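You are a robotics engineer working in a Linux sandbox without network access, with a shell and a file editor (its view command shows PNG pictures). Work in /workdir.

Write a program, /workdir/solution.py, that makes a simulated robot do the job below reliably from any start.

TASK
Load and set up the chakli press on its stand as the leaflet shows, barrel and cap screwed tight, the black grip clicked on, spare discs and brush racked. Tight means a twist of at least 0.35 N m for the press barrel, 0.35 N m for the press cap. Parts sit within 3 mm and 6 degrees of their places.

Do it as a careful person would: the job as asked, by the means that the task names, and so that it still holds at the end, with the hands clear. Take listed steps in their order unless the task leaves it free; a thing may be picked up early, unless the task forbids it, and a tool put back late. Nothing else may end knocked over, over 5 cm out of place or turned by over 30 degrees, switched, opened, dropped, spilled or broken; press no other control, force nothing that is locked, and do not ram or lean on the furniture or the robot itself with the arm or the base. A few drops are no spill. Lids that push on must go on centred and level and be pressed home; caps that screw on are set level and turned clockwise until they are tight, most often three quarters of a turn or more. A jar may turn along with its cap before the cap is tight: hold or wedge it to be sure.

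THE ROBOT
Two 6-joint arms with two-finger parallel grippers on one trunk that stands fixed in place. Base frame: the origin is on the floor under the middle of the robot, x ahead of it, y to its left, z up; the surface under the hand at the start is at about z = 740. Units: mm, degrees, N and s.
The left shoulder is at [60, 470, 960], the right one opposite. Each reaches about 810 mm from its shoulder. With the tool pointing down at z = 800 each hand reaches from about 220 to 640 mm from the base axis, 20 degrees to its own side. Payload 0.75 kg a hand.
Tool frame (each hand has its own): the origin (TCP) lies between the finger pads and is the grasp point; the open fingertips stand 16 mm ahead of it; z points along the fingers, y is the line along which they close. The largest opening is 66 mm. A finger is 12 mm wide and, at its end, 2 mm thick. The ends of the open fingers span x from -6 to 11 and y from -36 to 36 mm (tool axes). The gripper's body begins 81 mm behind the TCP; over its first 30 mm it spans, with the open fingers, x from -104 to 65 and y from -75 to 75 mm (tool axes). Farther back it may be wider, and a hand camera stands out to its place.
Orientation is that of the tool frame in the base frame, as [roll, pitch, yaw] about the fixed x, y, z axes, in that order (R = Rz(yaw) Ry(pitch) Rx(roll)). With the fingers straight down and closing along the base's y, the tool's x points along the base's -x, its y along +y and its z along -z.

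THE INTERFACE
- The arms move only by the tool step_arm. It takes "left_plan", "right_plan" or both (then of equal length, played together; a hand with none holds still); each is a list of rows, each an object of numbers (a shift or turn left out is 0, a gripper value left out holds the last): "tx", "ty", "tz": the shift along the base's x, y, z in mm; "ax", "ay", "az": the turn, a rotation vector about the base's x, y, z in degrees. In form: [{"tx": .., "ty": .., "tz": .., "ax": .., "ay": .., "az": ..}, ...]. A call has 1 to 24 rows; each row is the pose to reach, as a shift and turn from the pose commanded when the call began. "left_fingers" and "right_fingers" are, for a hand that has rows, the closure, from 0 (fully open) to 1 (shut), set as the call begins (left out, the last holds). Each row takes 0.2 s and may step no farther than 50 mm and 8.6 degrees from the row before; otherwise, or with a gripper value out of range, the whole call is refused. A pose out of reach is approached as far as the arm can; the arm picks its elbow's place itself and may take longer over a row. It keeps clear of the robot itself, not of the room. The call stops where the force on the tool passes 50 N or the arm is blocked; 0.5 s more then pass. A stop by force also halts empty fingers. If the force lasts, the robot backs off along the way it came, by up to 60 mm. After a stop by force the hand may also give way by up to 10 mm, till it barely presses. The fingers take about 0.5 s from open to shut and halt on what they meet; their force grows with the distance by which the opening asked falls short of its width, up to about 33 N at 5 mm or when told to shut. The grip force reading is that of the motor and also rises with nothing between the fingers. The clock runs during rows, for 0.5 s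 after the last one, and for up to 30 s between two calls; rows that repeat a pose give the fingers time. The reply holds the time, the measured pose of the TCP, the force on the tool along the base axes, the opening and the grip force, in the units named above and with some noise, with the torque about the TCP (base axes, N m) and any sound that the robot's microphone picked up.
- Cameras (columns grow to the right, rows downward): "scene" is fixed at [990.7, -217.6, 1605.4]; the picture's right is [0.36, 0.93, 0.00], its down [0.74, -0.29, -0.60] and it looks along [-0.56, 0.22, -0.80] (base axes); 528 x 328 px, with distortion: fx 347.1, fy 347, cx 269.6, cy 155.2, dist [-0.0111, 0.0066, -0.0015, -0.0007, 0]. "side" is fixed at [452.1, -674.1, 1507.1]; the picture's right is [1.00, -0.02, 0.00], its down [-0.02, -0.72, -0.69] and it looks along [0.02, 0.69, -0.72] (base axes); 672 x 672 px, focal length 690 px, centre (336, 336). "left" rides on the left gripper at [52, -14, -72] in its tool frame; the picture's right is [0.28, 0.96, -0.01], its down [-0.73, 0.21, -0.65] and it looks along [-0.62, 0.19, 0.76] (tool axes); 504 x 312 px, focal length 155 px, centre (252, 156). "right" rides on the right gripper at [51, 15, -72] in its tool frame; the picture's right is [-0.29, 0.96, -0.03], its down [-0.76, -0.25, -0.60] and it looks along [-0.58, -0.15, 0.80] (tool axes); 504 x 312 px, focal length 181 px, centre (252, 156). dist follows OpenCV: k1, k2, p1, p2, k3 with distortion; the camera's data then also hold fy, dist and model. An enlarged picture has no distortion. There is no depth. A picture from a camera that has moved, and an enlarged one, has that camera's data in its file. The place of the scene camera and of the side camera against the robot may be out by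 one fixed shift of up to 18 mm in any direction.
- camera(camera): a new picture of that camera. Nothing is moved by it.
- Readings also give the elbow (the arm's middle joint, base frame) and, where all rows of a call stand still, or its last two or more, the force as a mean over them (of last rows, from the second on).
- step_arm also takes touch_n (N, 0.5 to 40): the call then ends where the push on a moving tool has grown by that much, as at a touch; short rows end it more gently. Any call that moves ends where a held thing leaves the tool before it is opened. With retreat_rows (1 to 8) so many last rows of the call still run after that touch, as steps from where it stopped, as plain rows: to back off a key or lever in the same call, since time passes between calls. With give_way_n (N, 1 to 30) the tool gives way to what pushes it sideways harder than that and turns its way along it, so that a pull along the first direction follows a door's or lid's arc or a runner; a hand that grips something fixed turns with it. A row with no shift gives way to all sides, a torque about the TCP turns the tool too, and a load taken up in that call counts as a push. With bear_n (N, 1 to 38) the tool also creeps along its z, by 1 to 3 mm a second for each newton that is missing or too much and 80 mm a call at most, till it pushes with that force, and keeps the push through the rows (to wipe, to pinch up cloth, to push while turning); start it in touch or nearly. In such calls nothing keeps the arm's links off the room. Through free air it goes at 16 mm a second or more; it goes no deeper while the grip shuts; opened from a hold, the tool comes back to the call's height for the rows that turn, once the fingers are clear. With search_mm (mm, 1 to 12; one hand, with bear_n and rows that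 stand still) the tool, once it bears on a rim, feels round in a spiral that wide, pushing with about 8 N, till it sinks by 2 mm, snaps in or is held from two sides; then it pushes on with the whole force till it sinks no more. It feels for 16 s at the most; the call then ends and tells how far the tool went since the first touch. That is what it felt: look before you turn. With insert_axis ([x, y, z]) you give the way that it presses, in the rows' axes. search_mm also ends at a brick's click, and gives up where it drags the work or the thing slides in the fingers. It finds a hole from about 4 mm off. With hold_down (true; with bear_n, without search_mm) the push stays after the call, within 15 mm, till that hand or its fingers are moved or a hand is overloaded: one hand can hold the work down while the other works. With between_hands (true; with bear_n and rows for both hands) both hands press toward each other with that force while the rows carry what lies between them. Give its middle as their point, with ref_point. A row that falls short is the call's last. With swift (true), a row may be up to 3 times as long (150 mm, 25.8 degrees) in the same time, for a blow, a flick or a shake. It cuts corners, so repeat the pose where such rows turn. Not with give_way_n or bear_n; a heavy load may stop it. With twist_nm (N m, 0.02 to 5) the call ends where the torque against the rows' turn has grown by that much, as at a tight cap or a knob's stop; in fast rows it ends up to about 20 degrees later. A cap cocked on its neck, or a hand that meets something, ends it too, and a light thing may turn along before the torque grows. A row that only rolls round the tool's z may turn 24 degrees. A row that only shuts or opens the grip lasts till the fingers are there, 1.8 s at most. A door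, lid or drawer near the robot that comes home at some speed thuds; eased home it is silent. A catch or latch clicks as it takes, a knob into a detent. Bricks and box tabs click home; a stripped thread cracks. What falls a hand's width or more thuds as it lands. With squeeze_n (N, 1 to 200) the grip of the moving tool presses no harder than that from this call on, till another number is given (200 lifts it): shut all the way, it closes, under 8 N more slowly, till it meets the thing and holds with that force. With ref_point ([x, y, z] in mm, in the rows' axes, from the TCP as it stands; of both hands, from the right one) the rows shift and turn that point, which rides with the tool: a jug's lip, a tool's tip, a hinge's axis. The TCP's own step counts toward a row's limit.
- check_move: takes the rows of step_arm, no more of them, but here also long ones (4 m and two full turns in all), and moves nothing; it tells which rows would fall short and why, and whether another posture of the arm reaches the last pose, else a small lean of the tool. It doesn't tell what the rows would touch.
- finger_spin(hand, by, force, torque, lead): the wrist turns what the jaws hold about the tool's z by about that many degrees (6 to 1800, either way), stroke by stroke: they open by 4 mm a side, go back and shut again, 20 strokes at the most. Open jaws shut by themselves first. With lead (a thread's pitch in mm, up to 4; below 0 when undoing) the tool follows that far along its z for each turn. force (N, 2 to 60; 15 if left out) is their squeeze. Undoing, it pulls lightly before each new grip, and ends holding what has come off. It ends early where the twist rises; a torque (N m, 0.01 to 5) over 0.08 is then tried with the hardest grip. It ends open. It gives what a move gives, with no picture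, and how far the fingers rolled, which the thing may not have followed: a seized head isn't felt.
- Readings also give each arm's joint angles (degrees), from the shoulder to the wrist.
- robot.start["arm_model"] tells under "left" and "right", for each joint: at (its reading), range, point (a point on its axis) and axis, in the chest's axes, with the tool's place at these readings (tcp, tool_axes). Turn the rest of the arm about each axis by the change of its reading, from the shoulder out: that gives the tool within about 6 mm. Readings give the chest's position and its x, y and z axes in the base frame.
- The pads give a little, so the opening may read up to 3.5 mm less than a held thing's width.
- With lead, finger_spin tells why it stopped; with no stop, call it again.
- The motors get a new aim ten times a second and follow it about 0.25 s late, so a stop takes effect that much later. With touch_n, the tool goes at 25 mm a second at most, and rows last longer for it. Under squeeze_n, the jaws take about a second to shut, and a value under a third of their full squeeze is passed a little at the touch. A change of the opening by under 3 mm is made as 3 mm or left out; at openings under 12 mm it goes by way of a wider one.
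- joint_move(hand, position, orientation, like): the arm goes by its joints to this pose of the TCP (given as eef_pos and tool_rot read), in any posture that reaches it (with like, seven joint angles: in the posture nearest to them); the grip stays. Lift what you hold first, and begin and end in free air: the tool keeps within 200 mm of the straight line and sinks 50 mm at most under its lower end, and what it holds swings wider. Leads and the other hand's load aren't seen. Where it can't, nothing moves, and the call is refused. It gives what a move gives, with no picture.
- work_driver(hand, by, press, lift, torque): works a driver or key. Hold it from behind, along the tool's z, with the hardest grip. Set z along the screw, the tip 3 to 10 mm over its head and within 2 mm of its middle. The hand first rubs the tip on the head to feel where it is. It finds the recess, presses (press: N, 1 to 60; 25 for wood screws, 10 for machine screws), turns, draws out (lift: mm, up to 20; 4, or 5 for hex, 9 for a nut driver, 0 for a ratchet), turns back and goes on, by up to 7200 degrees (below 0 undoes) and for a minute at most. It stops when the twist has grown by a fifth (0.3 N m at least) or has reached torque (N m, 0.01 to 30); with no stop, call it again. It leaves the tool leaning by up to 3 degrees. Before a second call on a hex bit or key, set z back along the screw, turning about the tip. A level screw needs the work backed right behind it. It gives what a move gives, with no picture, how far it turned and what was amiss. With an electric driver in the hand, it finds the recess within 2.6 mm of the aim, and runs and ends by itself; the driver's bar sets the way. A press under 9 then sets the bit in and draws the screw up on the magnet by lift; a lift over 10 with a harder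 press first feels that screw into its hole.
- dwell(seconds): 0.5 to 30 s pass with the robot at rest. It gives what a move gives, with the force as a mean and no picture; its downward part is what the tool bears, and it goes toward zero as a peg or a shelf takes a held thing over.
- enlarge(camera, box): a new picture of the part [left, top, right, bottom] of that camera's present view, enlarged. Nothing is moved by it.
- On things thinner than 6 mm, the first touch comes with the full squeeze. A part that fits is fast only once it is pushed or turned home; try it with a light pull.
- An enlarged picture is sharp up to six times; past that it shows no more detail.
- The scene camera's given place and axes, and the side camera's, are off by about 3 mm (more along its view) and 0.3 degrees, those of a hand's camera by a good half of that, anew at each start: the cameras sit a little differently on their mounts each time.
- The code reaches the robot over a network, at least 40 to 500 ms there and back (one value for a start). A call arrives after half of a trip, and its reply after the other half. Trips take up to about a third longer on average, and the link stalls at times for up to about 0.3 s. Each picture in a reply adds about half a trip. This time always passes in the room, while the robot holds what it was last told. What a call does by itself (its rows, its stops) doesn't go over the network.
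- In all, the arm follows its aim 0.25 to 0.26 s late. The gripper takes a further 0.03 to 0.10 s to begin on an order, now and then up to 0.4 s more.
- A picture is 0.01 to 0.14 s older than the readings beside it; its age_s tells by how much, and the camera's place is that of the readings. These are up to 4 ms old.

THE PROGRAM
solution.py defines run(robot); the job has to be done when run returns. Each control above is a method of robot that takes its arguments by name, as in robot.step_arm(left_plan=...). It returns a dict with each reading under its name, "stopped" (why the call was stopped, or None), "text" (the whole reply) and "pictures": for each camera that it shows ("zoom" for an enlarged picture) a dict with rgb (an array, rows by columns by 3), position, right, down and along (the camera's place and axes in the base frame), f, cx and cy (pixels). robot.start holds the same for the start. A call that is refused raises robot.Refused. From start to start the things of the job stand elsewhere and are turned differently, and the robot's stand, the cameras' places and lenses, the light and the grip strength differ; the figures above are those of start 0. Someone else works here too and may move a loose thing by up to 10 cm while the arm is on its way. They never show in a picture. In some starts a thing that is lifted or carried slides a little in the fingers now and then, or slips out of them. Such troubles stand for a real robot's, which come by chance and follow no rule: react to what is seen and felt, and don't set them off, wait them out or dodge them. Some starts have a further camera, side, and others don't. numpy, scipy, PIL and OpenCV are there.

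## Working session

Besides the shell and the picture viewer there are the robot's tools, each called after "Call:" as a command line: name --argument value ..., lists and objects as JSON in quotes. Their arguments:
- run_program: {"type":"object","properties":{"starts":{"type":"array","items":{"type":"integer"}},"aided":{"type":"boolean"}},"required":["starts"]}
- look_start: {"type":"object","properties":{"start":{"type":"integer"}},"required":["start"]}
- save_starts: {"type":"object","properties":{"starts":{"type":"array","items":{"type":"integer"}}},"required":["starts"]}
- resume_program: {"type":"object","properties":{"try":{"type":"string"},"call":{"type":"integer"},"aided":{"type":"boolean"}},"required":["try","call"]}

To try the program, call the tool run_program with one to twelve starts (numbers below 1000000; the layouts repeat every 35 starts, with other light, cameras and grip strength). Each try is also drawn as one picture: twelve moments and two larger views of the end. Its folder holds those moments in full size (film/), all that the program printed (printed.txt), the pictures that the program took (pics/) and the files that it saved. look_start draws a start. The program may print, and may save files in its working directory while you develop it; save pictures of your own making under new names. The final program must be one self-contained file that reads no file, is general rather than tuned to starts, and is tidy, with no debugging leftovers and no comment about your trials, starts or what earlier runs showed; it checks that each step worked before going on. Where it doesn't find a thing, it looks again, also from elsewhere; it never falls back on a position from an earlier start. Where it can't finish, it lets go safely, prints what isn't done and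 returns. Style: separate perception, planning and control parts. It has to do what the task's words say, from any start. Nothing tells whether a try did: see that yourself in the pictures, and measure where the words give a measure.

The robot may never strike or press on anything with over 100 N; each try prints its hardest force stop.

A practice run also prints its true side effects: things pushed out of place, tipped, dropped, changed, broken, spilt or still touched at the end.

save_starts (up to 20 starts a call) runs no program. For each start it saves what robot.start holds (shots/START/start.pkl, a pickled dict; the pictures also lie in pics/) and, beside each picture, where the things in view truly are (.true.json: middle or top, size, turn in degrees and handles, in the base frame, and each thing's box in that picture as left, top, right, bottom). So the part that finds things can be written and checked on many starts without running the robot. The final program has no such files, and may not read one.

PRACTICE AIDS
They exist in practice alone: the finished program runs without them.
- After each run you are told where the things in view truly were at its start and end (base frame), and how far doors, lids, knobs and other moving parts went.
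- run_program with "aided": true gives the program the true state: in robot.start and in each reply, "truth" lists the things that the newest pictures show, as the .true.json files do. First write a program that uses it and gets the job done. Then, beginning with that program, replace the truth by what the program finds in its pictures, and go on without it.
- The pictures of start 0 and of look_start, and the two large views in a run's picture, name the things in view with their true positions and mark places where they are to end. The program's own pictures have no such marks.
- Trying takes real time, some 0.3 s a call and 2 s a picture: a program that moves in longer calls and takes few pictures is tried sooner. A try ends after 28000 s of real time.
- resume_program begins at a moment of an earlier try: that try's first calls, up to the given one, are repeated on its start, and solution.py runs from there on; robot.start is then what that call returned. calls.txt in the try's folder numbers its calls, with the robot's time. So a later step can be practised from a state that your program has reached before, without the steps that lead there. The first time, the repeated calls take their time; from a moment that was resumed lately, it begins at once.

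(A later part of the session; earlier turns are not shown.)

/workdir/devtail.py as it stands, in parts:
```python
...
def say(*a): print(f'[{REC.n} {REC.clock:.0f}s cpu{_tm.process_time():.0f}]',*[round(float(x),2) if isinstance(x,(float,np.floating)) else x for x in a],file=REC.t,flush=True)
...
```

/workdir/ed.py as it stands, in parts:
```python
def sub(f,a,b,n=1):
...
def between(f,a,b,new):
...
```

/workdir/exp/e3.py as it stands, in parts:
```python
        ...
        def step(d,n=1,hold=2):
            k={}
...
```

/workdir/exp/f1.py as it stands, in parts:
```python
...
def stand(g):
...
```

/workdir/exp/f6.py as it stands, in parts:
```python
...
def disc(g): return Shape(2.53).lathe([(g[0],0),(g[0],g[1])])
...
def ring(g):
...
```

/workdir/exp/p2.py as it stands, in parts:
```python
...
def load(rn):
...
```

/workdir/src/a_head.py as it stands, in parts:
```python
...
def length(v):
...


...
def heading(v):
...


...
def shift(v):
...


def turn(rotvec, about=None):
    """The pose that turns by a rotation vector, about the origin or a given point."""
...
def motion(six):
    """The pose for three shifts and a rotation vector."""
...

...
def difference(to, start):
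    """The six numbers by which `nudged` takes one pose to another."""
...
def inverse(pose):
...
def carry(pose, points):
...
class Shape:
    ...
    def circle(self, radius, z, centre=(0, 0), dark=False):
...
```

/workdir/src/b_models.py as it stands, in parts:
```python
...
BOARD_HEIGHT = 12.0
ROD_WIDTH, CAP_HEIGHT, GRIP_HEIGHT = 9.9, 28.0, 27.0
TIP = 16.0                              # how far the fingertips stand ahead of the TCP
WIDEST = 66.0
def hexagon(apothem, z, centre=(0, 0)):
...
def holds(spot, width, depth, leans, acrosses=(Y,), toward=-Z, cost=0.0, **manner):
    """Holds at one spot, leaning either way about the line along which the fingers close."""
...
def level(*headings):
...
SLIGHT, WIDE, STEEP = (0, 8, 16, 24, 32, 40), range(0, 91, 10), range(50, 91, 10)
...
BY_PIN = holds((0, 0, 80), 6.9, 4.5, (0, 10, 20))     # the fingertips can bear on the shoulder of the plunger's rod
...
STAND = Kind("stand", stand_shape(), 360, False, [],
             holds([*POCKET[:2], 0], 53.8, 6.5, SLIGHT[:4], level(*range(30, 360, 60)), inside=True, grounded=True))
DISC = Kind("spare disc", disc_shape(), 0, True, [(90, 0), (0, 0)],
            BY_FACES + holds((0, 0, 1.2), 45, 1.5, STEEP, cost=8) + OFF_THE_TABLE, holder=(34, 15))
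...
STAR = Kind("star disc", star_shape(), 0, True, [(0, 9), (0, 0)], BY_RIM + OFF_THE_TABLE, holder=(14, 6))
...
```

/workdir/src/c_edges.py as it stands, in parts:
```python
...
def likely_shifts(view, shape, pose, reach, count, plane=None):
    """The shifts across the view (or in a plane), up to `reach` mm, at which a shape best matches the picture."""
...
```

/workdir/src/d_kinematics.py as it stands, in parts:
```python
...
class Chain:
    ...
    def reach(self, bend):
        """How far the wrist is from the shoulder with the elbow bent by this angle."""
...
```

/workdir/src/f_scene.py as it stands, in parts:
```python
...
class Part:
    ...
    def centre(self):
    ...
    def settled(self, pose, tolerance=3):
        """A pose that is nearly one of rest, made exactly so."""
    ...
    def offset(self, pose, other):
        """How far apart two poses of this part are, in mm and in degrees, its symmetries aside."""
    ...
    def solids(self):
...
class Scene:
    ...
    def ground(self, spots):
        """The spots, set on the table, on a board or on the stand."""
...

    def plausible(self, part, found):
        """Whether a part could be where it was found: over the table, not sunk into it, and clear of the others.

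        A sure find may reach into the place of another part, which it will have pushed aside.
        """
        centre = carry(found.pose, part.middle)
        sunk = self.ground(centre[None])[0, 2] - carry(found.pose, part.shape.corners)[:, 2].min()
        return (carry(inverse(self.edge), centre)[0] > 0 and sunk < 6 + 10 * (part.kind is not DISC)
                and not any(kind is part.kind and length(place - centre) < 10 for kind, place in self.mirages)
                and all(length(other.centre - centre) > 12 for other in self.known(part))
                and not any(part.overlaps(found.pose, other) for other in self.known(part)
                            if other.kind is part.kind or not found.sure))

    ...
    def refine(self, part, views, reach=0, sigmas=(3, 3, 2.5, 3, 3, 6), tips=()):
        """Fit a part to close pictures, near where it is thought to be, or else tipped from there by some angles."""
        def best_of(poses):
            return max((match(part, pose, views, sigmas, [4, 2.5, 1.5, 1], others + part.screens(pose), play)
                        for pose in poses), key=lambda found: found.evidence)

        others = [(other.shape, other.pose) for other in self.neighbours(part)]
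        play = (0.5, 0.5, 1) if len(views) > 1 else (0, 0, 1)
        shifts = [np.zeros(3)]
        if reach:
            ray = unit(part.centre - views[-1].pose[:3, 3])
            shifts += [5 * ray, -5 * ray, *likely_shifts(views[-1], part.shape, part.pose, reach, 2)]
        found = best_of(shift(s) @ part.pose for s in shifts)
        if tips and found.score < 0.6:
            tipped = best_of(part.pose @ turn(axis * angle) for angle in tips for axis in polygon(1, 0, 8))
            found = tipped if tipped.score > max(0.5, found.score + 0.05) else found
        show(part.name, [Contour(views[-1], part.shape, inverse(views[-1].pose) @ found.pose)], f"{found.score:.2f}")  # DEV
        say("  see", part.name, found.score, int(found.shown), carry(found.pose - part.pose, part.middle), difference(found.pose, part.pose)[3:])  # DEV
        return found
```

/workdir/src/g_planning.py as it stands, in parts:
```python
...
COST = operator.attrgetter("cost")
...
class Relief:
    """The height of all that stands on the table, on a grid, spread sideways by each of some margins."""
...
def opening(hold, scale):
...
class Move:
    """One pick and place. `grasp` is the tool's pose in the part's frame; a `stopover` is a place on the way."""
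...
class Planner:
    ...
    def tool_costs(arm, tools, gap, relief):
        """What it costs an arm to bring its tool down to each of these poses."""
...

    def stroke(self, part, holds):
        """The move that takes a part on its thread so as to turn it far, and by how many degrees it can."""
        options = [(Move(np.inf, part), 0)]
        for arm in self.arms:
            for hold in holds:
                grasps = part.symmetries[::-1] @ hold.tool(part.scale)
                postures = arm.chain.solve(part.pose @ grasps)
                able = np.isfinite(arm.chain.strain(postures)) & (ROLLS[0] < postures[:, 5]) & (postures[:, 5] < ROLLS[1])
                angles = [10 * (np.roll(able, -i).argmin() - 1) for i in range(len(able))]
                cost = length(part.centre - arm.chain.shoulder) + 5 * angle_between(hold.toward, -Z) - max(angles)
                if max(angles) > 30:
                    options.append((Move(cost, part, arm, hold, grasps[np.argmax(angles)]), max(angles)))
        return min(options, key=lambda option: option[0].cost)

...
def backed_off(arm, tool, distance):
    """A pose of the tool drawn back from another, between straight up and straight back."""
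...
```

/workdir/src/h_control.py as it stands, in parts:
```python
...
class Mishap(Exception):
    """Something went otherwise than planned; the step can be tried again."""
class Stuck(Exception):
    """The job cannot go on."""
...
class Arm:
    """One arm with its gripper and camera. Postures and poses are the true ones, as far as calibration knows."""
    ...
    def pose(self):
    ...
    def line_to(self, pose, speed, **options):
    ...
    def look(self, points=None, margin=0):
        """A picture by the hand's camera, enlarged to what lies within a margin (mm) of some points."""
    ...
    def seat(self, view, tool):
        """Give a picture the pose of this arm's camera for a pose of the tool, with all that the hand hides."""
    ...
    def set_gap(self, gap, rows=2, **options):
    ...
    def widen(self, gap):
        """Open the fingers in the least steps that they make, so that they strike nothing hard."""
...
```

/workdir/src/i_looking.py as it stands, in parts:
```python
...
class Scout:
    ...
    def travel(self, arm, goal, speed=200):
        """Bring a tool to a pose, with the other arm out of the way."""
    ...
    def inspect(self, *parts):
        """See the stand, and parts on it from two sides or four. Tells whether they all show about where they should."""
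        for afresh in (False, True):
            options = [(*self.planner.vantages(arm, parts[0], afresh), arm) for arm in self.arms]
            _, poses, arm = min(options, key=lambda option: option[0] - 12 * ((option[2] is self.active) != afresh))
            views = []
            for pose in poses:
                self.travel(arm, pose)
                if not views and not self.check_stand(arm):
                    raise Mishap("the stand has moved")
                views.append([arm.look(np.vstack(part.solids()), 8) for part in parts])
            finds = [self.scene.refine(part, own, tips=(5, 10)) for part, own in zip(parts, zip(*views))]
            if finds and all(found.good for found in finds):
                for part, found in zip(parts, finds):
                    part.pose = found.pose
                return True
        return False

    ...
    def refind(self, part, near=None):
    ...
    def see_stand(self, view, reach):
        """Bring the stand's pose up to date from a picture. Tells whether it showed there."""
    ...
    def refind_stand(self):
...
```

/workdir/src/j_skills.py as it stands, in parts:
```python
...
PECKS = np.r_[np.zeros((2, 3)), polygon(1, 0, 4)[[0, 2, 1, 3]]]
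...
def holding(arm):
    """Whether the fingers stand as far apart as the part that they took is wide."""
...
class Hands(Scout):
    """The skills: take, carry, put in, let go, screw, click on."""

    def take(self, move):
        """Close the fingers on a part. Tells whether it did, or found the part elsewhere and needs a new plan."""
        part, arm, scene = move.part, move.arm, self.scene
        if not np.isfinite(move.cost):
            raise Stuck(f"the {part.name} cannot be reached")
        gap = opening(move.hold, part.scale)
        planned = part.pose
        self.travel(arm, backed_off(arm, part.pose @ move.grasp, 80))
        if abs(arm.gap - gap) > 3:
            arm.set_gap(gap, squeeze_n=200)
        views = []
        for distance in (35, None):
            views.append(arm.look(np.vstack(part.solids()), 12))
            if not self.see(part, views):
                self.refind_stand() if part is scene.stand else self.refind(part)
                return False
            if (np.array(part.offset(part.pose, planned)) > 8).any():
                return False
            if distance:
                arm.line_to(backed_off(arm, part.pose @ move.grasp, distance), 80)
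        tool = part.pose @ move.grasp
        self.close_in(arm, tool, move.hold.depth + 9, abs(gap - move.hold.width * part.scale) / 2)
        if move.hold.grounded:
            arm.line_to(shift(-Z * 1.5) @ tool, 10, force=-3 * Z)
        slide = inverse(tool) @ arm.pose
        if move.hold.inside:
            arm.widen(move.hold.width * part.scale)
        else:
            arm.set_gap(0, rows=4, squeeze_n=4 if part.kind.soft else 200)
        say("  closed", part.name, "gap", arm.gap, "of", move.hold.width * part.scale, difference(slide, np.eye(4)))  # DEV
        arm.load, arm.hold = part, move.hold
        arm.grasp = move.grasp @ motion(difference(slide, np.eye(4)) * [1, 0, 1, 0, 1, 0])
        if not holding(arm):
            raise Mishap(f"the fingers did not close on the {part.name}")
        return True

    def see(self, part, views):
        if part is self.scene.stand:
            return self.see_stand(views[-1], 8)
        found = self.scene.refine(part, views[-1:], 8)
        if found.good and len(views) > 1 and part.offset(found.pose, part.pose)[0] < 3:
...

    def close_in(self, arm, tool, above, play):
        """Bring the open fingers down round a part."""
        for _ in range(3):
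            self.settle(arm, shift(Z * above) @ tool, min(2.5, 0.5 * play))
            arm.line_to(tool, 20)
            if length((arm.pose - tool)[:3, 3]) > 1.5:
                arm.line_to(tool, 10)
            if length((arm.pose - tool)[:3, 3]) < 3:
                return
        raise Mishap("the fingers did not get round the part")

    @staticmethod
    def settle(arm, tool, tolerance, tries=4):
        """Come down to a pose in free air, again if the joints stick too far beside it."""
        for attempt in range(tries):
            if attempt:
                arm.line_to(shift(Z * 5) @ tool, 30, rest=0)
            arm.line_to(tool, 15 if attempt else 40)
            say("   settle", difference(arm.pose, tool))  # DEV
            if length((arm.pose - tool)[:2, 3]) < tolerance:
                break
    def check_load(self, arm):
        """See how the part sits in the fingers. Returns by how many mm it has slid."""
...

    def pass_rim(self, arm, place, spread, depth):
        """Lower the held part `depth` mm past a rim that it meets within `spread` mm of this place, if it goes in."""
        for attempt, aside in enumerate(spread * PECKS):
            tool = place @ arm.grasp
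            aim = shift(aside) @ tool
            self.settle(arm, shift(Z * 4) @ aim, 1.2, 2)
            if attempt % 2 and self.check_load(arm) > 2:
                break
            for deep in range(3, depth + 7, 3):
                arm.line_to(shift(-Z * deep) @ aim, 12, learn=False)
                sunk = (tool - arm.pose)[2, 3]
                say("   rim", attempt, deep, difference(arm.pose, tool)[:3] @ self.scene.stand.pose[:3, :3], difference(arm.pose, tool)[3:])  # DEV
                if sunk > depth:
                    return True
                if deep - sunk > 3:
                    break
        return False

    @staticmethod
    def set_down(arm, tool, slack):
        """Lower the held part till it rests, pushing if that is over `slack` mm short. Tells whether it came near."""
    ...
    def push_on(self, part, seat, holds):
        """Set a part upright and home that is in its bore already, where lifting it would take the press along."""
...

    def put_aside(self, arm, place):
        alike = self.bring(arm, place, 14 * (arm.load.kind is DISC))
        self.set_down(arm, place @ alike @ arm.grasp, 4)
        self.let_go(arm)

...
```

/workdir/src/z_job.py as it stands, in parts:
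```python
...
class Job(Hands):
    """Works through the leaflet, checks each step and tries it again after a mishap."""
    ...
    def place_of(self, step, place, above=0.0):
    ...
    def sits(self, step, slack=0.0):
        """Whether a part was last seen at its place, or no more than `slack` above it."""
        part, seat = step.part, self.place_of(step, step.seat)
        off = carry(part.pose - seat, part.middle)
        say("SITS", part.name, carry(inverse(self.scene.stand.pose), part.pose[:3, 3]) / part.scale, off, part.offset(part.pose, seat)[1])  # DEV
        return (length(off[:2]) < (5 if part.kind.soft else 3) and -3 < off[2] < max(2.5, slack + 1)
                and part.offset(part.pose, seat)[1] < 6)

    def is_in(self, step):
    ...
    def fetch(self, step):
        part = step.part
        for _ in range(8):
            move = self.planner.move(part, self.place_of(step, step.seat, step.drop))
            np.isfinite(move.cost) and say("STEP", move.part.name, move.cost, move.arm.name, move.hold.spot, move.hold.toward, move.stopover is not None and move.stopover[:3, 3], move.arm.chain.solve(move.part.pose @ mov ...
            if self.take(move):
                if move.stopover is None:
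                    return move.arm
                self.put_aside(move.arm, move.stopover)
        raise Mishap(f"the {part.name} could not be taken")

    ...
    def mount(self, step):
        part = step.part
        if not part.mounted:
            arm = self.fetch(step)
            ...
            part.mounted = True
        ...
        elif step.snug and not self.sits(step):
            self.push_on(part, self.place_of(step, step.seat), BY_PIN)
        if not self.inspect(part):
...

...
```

```bash
cd /workdir; cat > e.py <<'E'
from ed import *
sub('f_scene.py','''    def plausible(self, part, found):''','''    def sunk(self, part, pose):
        """How far a part at a pose reaches below the ground there."""
        return self.ground(carry(pose, [part.middle]))[0, 2] - carry(pose, part.shape.corners)[:, 2].min()

    def plausible(self, part, found):''')
sub('f_scene.py','''        sunk = self.ground(centre[None])[0, 2] - carry(found.pose, part.shape.corners)[:, 2].min()
        return (carry(inverse(self.edge), centre)[0] > 0 and sunk < 6 + 10 * (part.kind is not DISC)''',
'''        return (carry(inverse(self.edge), centre)[0] > 0 and self.sunk(part, found.pose) < 6 + 10 * (part.kind is not DISC)''')
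sub('f_scene.py','''            shifts += [5 * ray, -5 * ray, *likely_shifts(views[-1], part.shape, part.pose, reach, 2)]
''','''            across = likely_shifts(views[-1], part.shape, part.pose, reach, 2)
            shifts += [5 * ray, -5 * ray, *across] if sigmas[2] else [s - ray * s[2] / ray[2] for s in across]
''')
between('j_skills.py','    def take(self, move):','    def close_in(','''    def take(self, move):
        """Close the fingers on a part. Tells whether it did, or found the part elsewhere and needs a new plan."""
        part, arm = move.part, move.arm
        if not self.approach(move):
            return False
        tool, width = part.pose @ move.grasp, move.hold.width * part.scale
        self.close_in(arm, tool, move.hold.depth + 9, abs(opening(move.hold, part.scale) - width) / 2)
        if move.hold.grounded:
            arm.line_to(shift(-Z * 1.5) @ tool, 10, force=-3 * Z)
        slide = inverse(tool) @ arm.pose
        if move.hold.inside:
            arm.widen(width)
        else:
            arm.set_gap(0, rows=4, squeeze_n=4 if part.kind.soft else 200)
        say("  closed", part.name, "gap", arm.gap, "of", width, difference(slide, np.eye(4)))  # DEV
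        arm.load, arm.hold = part, move.hold
        arm.grasp = move.grasp @ motion(difference(slide, np.eye(4)) * [1, 0, 1, 0, 1, 0])
        if not holding(arm):
            raise Mishap(f"the fingers did not close on the {part.name}")
        return True

    def approach(self, move):
        """Bring the open hand over a part, with two looks on the way. Tells whether it lies about as planned."""
        part, arm = move.part, move.arm
        if not np.isfinite(move.cost):
            raise Stuck(f"the {part.name} cannot be reached")
        planned, gap = part.pose, opening(move.hold, part.scale)
        self.travel(arm, backed_off(arm, part.pose @ move.grasp, 80))
        if abs(arm.gap - gap) > 3:
            arm.set_gap(gap, squeeze_n=200)
        views = []
        for distance in (35, None):
            views.append(arm.look(np.vstack(part.solids()), 12))
            if not self.see(part, views, edge_on=move.hold.flat):
                self.refind_stand() if part is self.scene.stand else self.refind(part)
                return False
            if (np.array(part.offset(part.pose, planned)) > 8).any():
                return False
            if distance:
                arm.line_to(backed_off(arm, part.pose @ move.grasp, distance), 80)
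        return True

    def see(self, part, views, edge_on):
        """Bring a part's pose up to date from pictures. Seen edge on, it takes its height from what it stands on."""
        scene = self.scene
        if part is scene.stand:
            return self.see_stand(views[-1], 8)
        if edge_on and abs(sunk := scene.sunk(part, part.pose)) < 6:
            part.pose = shift(Z * sunk) @ part.pose
        sigmas = (3, 3, 0 if edge_on else 2.5, 3, 3, 6)
        found = scene.refine(part, views[-1:], 8, sigmas)
        if found.good and len(views) > 1 and part.offset(found.pose, part.pose)[0] < 3:
            part.pose = found.pose
            found = scene.refine(part, views, 0, sigmas)
        found.score += part.kind.ragged
        if found.good:
            part.pose = part.settled(found.pose)
        return found.good

''')
between('j_skills.py','    def pass_rim(','    @staticmethod\n    def set_down','''    def pass_rim(self, arm, place, spread, depth):
        """Lower the held part `depth` mm past a rim that it meets within `spread` mm of this place, if it goes in."""
        for aside in carry(turn(Z * heading((place @ arm.grasp)[:, 0])), spread * PECKS):
            tool = place @ arm.grasp
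            aim = shift(aside) @ tool
            self.settle(arm, shift(Z * 4) @ aim, 1.2, 2)
            for deep in range(3, depth + 7, 3):
                arm.line_to(shift(-Z * deep) @ aim, 12, learn=False)
                sunk = (tool - arm.pose)[2, 3]
                say("   rim", 0, deep, difference(arm.pose, tool)[:3] @ self.scene.stand.pose[:3, :3], difference(arm.pose, tool)[3:])  # DEV
                if sunk > depth:
                    return True
                if deep - sunk > 3:
                    break
            arm.line_to(shift(Z * 9) @ aim, 30)
            if self.check_load(arm) > 8:
                break
        return False

''')
sub('j_skills.py','''    def put_aside(self, arm, place):''','''    def sweep_in(self, disc, ring):
        """Push in a disc that has caught on the ring, by closing the fingers as low over the ring's top as they pass."""
        across = level(heading(carry(inverse(ring.pose), disc.centre)))
        move = self.planner.reach(ring, holds(Z * RING_HEIGHT, WIDEST, 0, [0], across), disc)
        if not self.approach(move):
            raise Mishap("the ring is not where it was")
        arm, tool = move.arm, ring.pose @ move.grasp
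        for height in range(-1, 6):
            arm.line_to(shift(Z * height) @ tool, 15)
            arm.set_gap(36 * disc.scale, rows=4)
            say("   swept", height, arm.gap, difference(arm.pose, tool))  # DEV
            passed = arm.gap < 48 * disc.scale
            arm.set_gap(WIDEST, rows=3)
            arm.line_to(shift(Z * 20) @ tool, 40)
            if passed:
                return

    def put_aside(self, arm, place):''')
E
python e.py; grep -n "17.8" src/*.py | cut -c1-150; cat ed.py; cat rs
```

```text
src/b_models.py:41:    shape = Shape().prism(hexagon(29, 0), 17.8, drilling(24.1, -1, 18))
src/b_models.py:43:    return shape.circle(24.1, 17.8).circle(24.1, 5.6).circle(18.8, 5.6).circle(18.8, 0)
src/z_job.py:27:            Step(barrel, [(ring, Z * 17.8)], (ring, Z * 8), slack=6.5),
def sub(f,a,b,n=1):
    s=open('/workdir/src/'+f).read(); assert a in s,(f,a); open('/workdir/src/'+f,'w').write(s.replace(a,b,n))
def between(f,a,b,new):
    s=open('/workdir/src/'+f).read(); i=s.index(a); j=s.index(b,i+1) if b else len(s); open('/workdir/src/'+f,'w').write(s[:i]+new+s[j:])
#!/bin/bash
# rs RUNPREFIX : pecks per step, mishaps
for d in /workdir/runs/$1*; do r=$(basename $d); echo -n "${r#*start}: "; /workdir/lg $r | awk '$2=="STEP"{if(n!="")printf "%s%d%s ",n,c,m; n=($3=="spare")?"d":substr($3,1,3); c=0; m=""; l=-9} $2=="rim"{if($1!=l+1)c++; l=$1} $2=="MISHAP"{m=m"!"} END{printf "%s%d%s\n",n,c,m}'; done
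```

```bash
cd /workdir; cat > e.py <<'E'
from ed import *
sub('b_models.py','ROD_WIDTH, CAP_HEIGHT, GRIP_HEIGHT = 9.9, 28.0, 27.0','RING_HEIGHT, ROD_WIDTH, CAP_HEIGHT, GRIP_HEIGHT = 17.8, 9.9, 28.0, 27.0')
sub('b_models.py','hexagon(29, 0), 17.8,','hexagon(29, 0), RING_HEIGHT,')
sub('b_models.py','shape.circle(24.1, 17.8)','shape.circle(24.1, RING_HEIGHT)')
sub('z_job.py','(ring, Z * 17.8)','(ring, Z * RING_HEIGHT)')
sub('g_planning.py','''    def stroke(self, part, holds):''','''    def sweep(self, disc, ring):
        """The move that sets the open fingers beside the ring's top, to close along the way that a disc lies off."""
        relief, way = Relief(self.scene, disc, ring), heading(carry(inverse(ring.pose), disc.centre))
        moves = [Move(0, ring, arm, hold, hold.tool(ring.scale)) for arm in self.arms
                 for hold in holds(Z * RING_HEIGHT, WIDEST, 0, SLIGHT[:3], level(way, way + 180))]
        for move in moves:
            move.cost, = self.tool_costs(move.arm, (ring.pose @ move.grasp)[None], WIDEST, relief)
        return min(moves, key=COST)

    def stroke(self, part, holds):''')
sub('j_skills.py','''        across = level(heading(carry(inverse(ring.pose), disc.centre)))
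        move = self.planner.reach(ring, holds(Z * RING_HEIGHT, WIDEST, 0, [0], across), disc)
''','''        move = self.planner.sweep(disc, ring)
''')
sub('z_job.py','''        part = step.part
        if not part.mounted:
            arm = self.fetch(step)''','''        part, seat = step.part, self.place_of(step, step.seat)
        if part.kind is STAR and not part.mounted and length((part.centre - seat[:3, 3])[:2]) < 10:
            self.sweep_in(part, step.seat[0])
            part.pose = seat
        elif not part.mounted:
            arm = self.fetch(step)''')
sub('z_job.py','self.push_on(part, self.place_of(step, step.seat), BY_PIN)','self.push_on(part, seat, BY_PIN)')
sub('i_looking.py','tips=(5, 10)','tips=(5, 10, 22)')
E
python e.py; cat > exp/resume.py <<'E'
E
ls exp; cat build.py; cat devhead.py
```

```text
base.py
c1.py
d1.py
drop.py
dz.py
e1.py
e2.py
e3.py
e4.py
e5.py
e6.py
e7.py
e8.py
f1.py
f2.py
f3.py
f4.py
f5.py
f6.py
f7.py
g1.py
g2.py
g3.py
g4.py
gain.py
geo.py
h1.py
h2.py
h2b.py
h2c.py
h3.py
hard
k1.py
k2.py
layouts
map.py
nd.py
p1.py
p2.py
q1.py
resume.py
sag.py
seestat.py
standfits.pkl
standfits2.pkl
t1.py
"""build.py [exp/eN.py | final]"""
import sys,glob,re
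a=sys.argv[1] if len(sys.argv)>1 else ''
src=''.join(open(f).read() for f in sorted(glob.glob('/workdir/src/[a-z]_*.py')))
if a=='final': out=''.join(l for l in src.splitlines(True) if not l.rstrip().endswith('# DEV'))
else: out=open('/workdir/devhead.py').read()+src+('\n'+open(a).read() if a else '')+open('/workdir/devtail.py').read()
compile(out,'solution.py','exec'); open('/workdir/solution.py','w').write(out); print(len(out.splitlines()),'lines')
import os
os.environ['OPENBLAS_NUM_THREADS']='1'; os.environ['OMP_NUM_THREADS']='1'
SKIP_DISCS=False
```

```bash
cd /workdir; rm exp/resume.py; cat > exp/slip.py <<'E'
SKIP_DISCS=True
_S={'rng':None,'left':None,'done':set()}
_take,_send,_hang,_work=Hands.take,Arm.send,Hands.hang,Job.work
def work(self):
    _S['rng']=np.random.default_rng(int(abs(self.arms[0].measured.sum())*1e4)); _work(self)
def take(self,move):
    ok=_take(self,move); p=move.part; r=_S['rng']; _S['left']=None
    if ok and not p.mounted and p.kind is not STAND and p.name not in _S['done']:
        _S['done'].add(p.name)
        if r.random()<P_SLIP.get(p.name,0.5): _S['left']=int(r.integers(3,17))
    return ok
def send(self,commands,**o):
    k=_S['left']
    if k is None or not self.load or o: return _send(self,commands,**o)
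    if len(commands)<k:
        _S['left']-=len(commands); return _send(self,commands,**o)
    _S['left']=None
    _send(self,commands[:k]); say('INJECT',self.load.name,(self.pose@inverse(self.grasp))[:3,3])
    self.set_gap(self.gap+7,squeeze_n=200); self.set_gap(0,rows=4)
    raise Mishap('injected slip')
def hang(self,arm,tool,slack):
    r=_S['rng']
    if arm.load.kind is STAR and 'cock' not in _S['done']:
        _S['done'].add('cock')
        if r.random()<0.6:
            off=carry(turn(Z*r.uniform(0,360)),X*r.uniform(3,8))+Z*4; say('INJECT cock',off); tool=shift(off)@tool
    return _hang(self,arm,tool,slack)
Hands.take,Arm.send,Hands.hang,Job.work=take,send,hang,work
P_SLIP={}
E
python build.py exp/slip.py; python lint.py
```

```text
2749 lines
```

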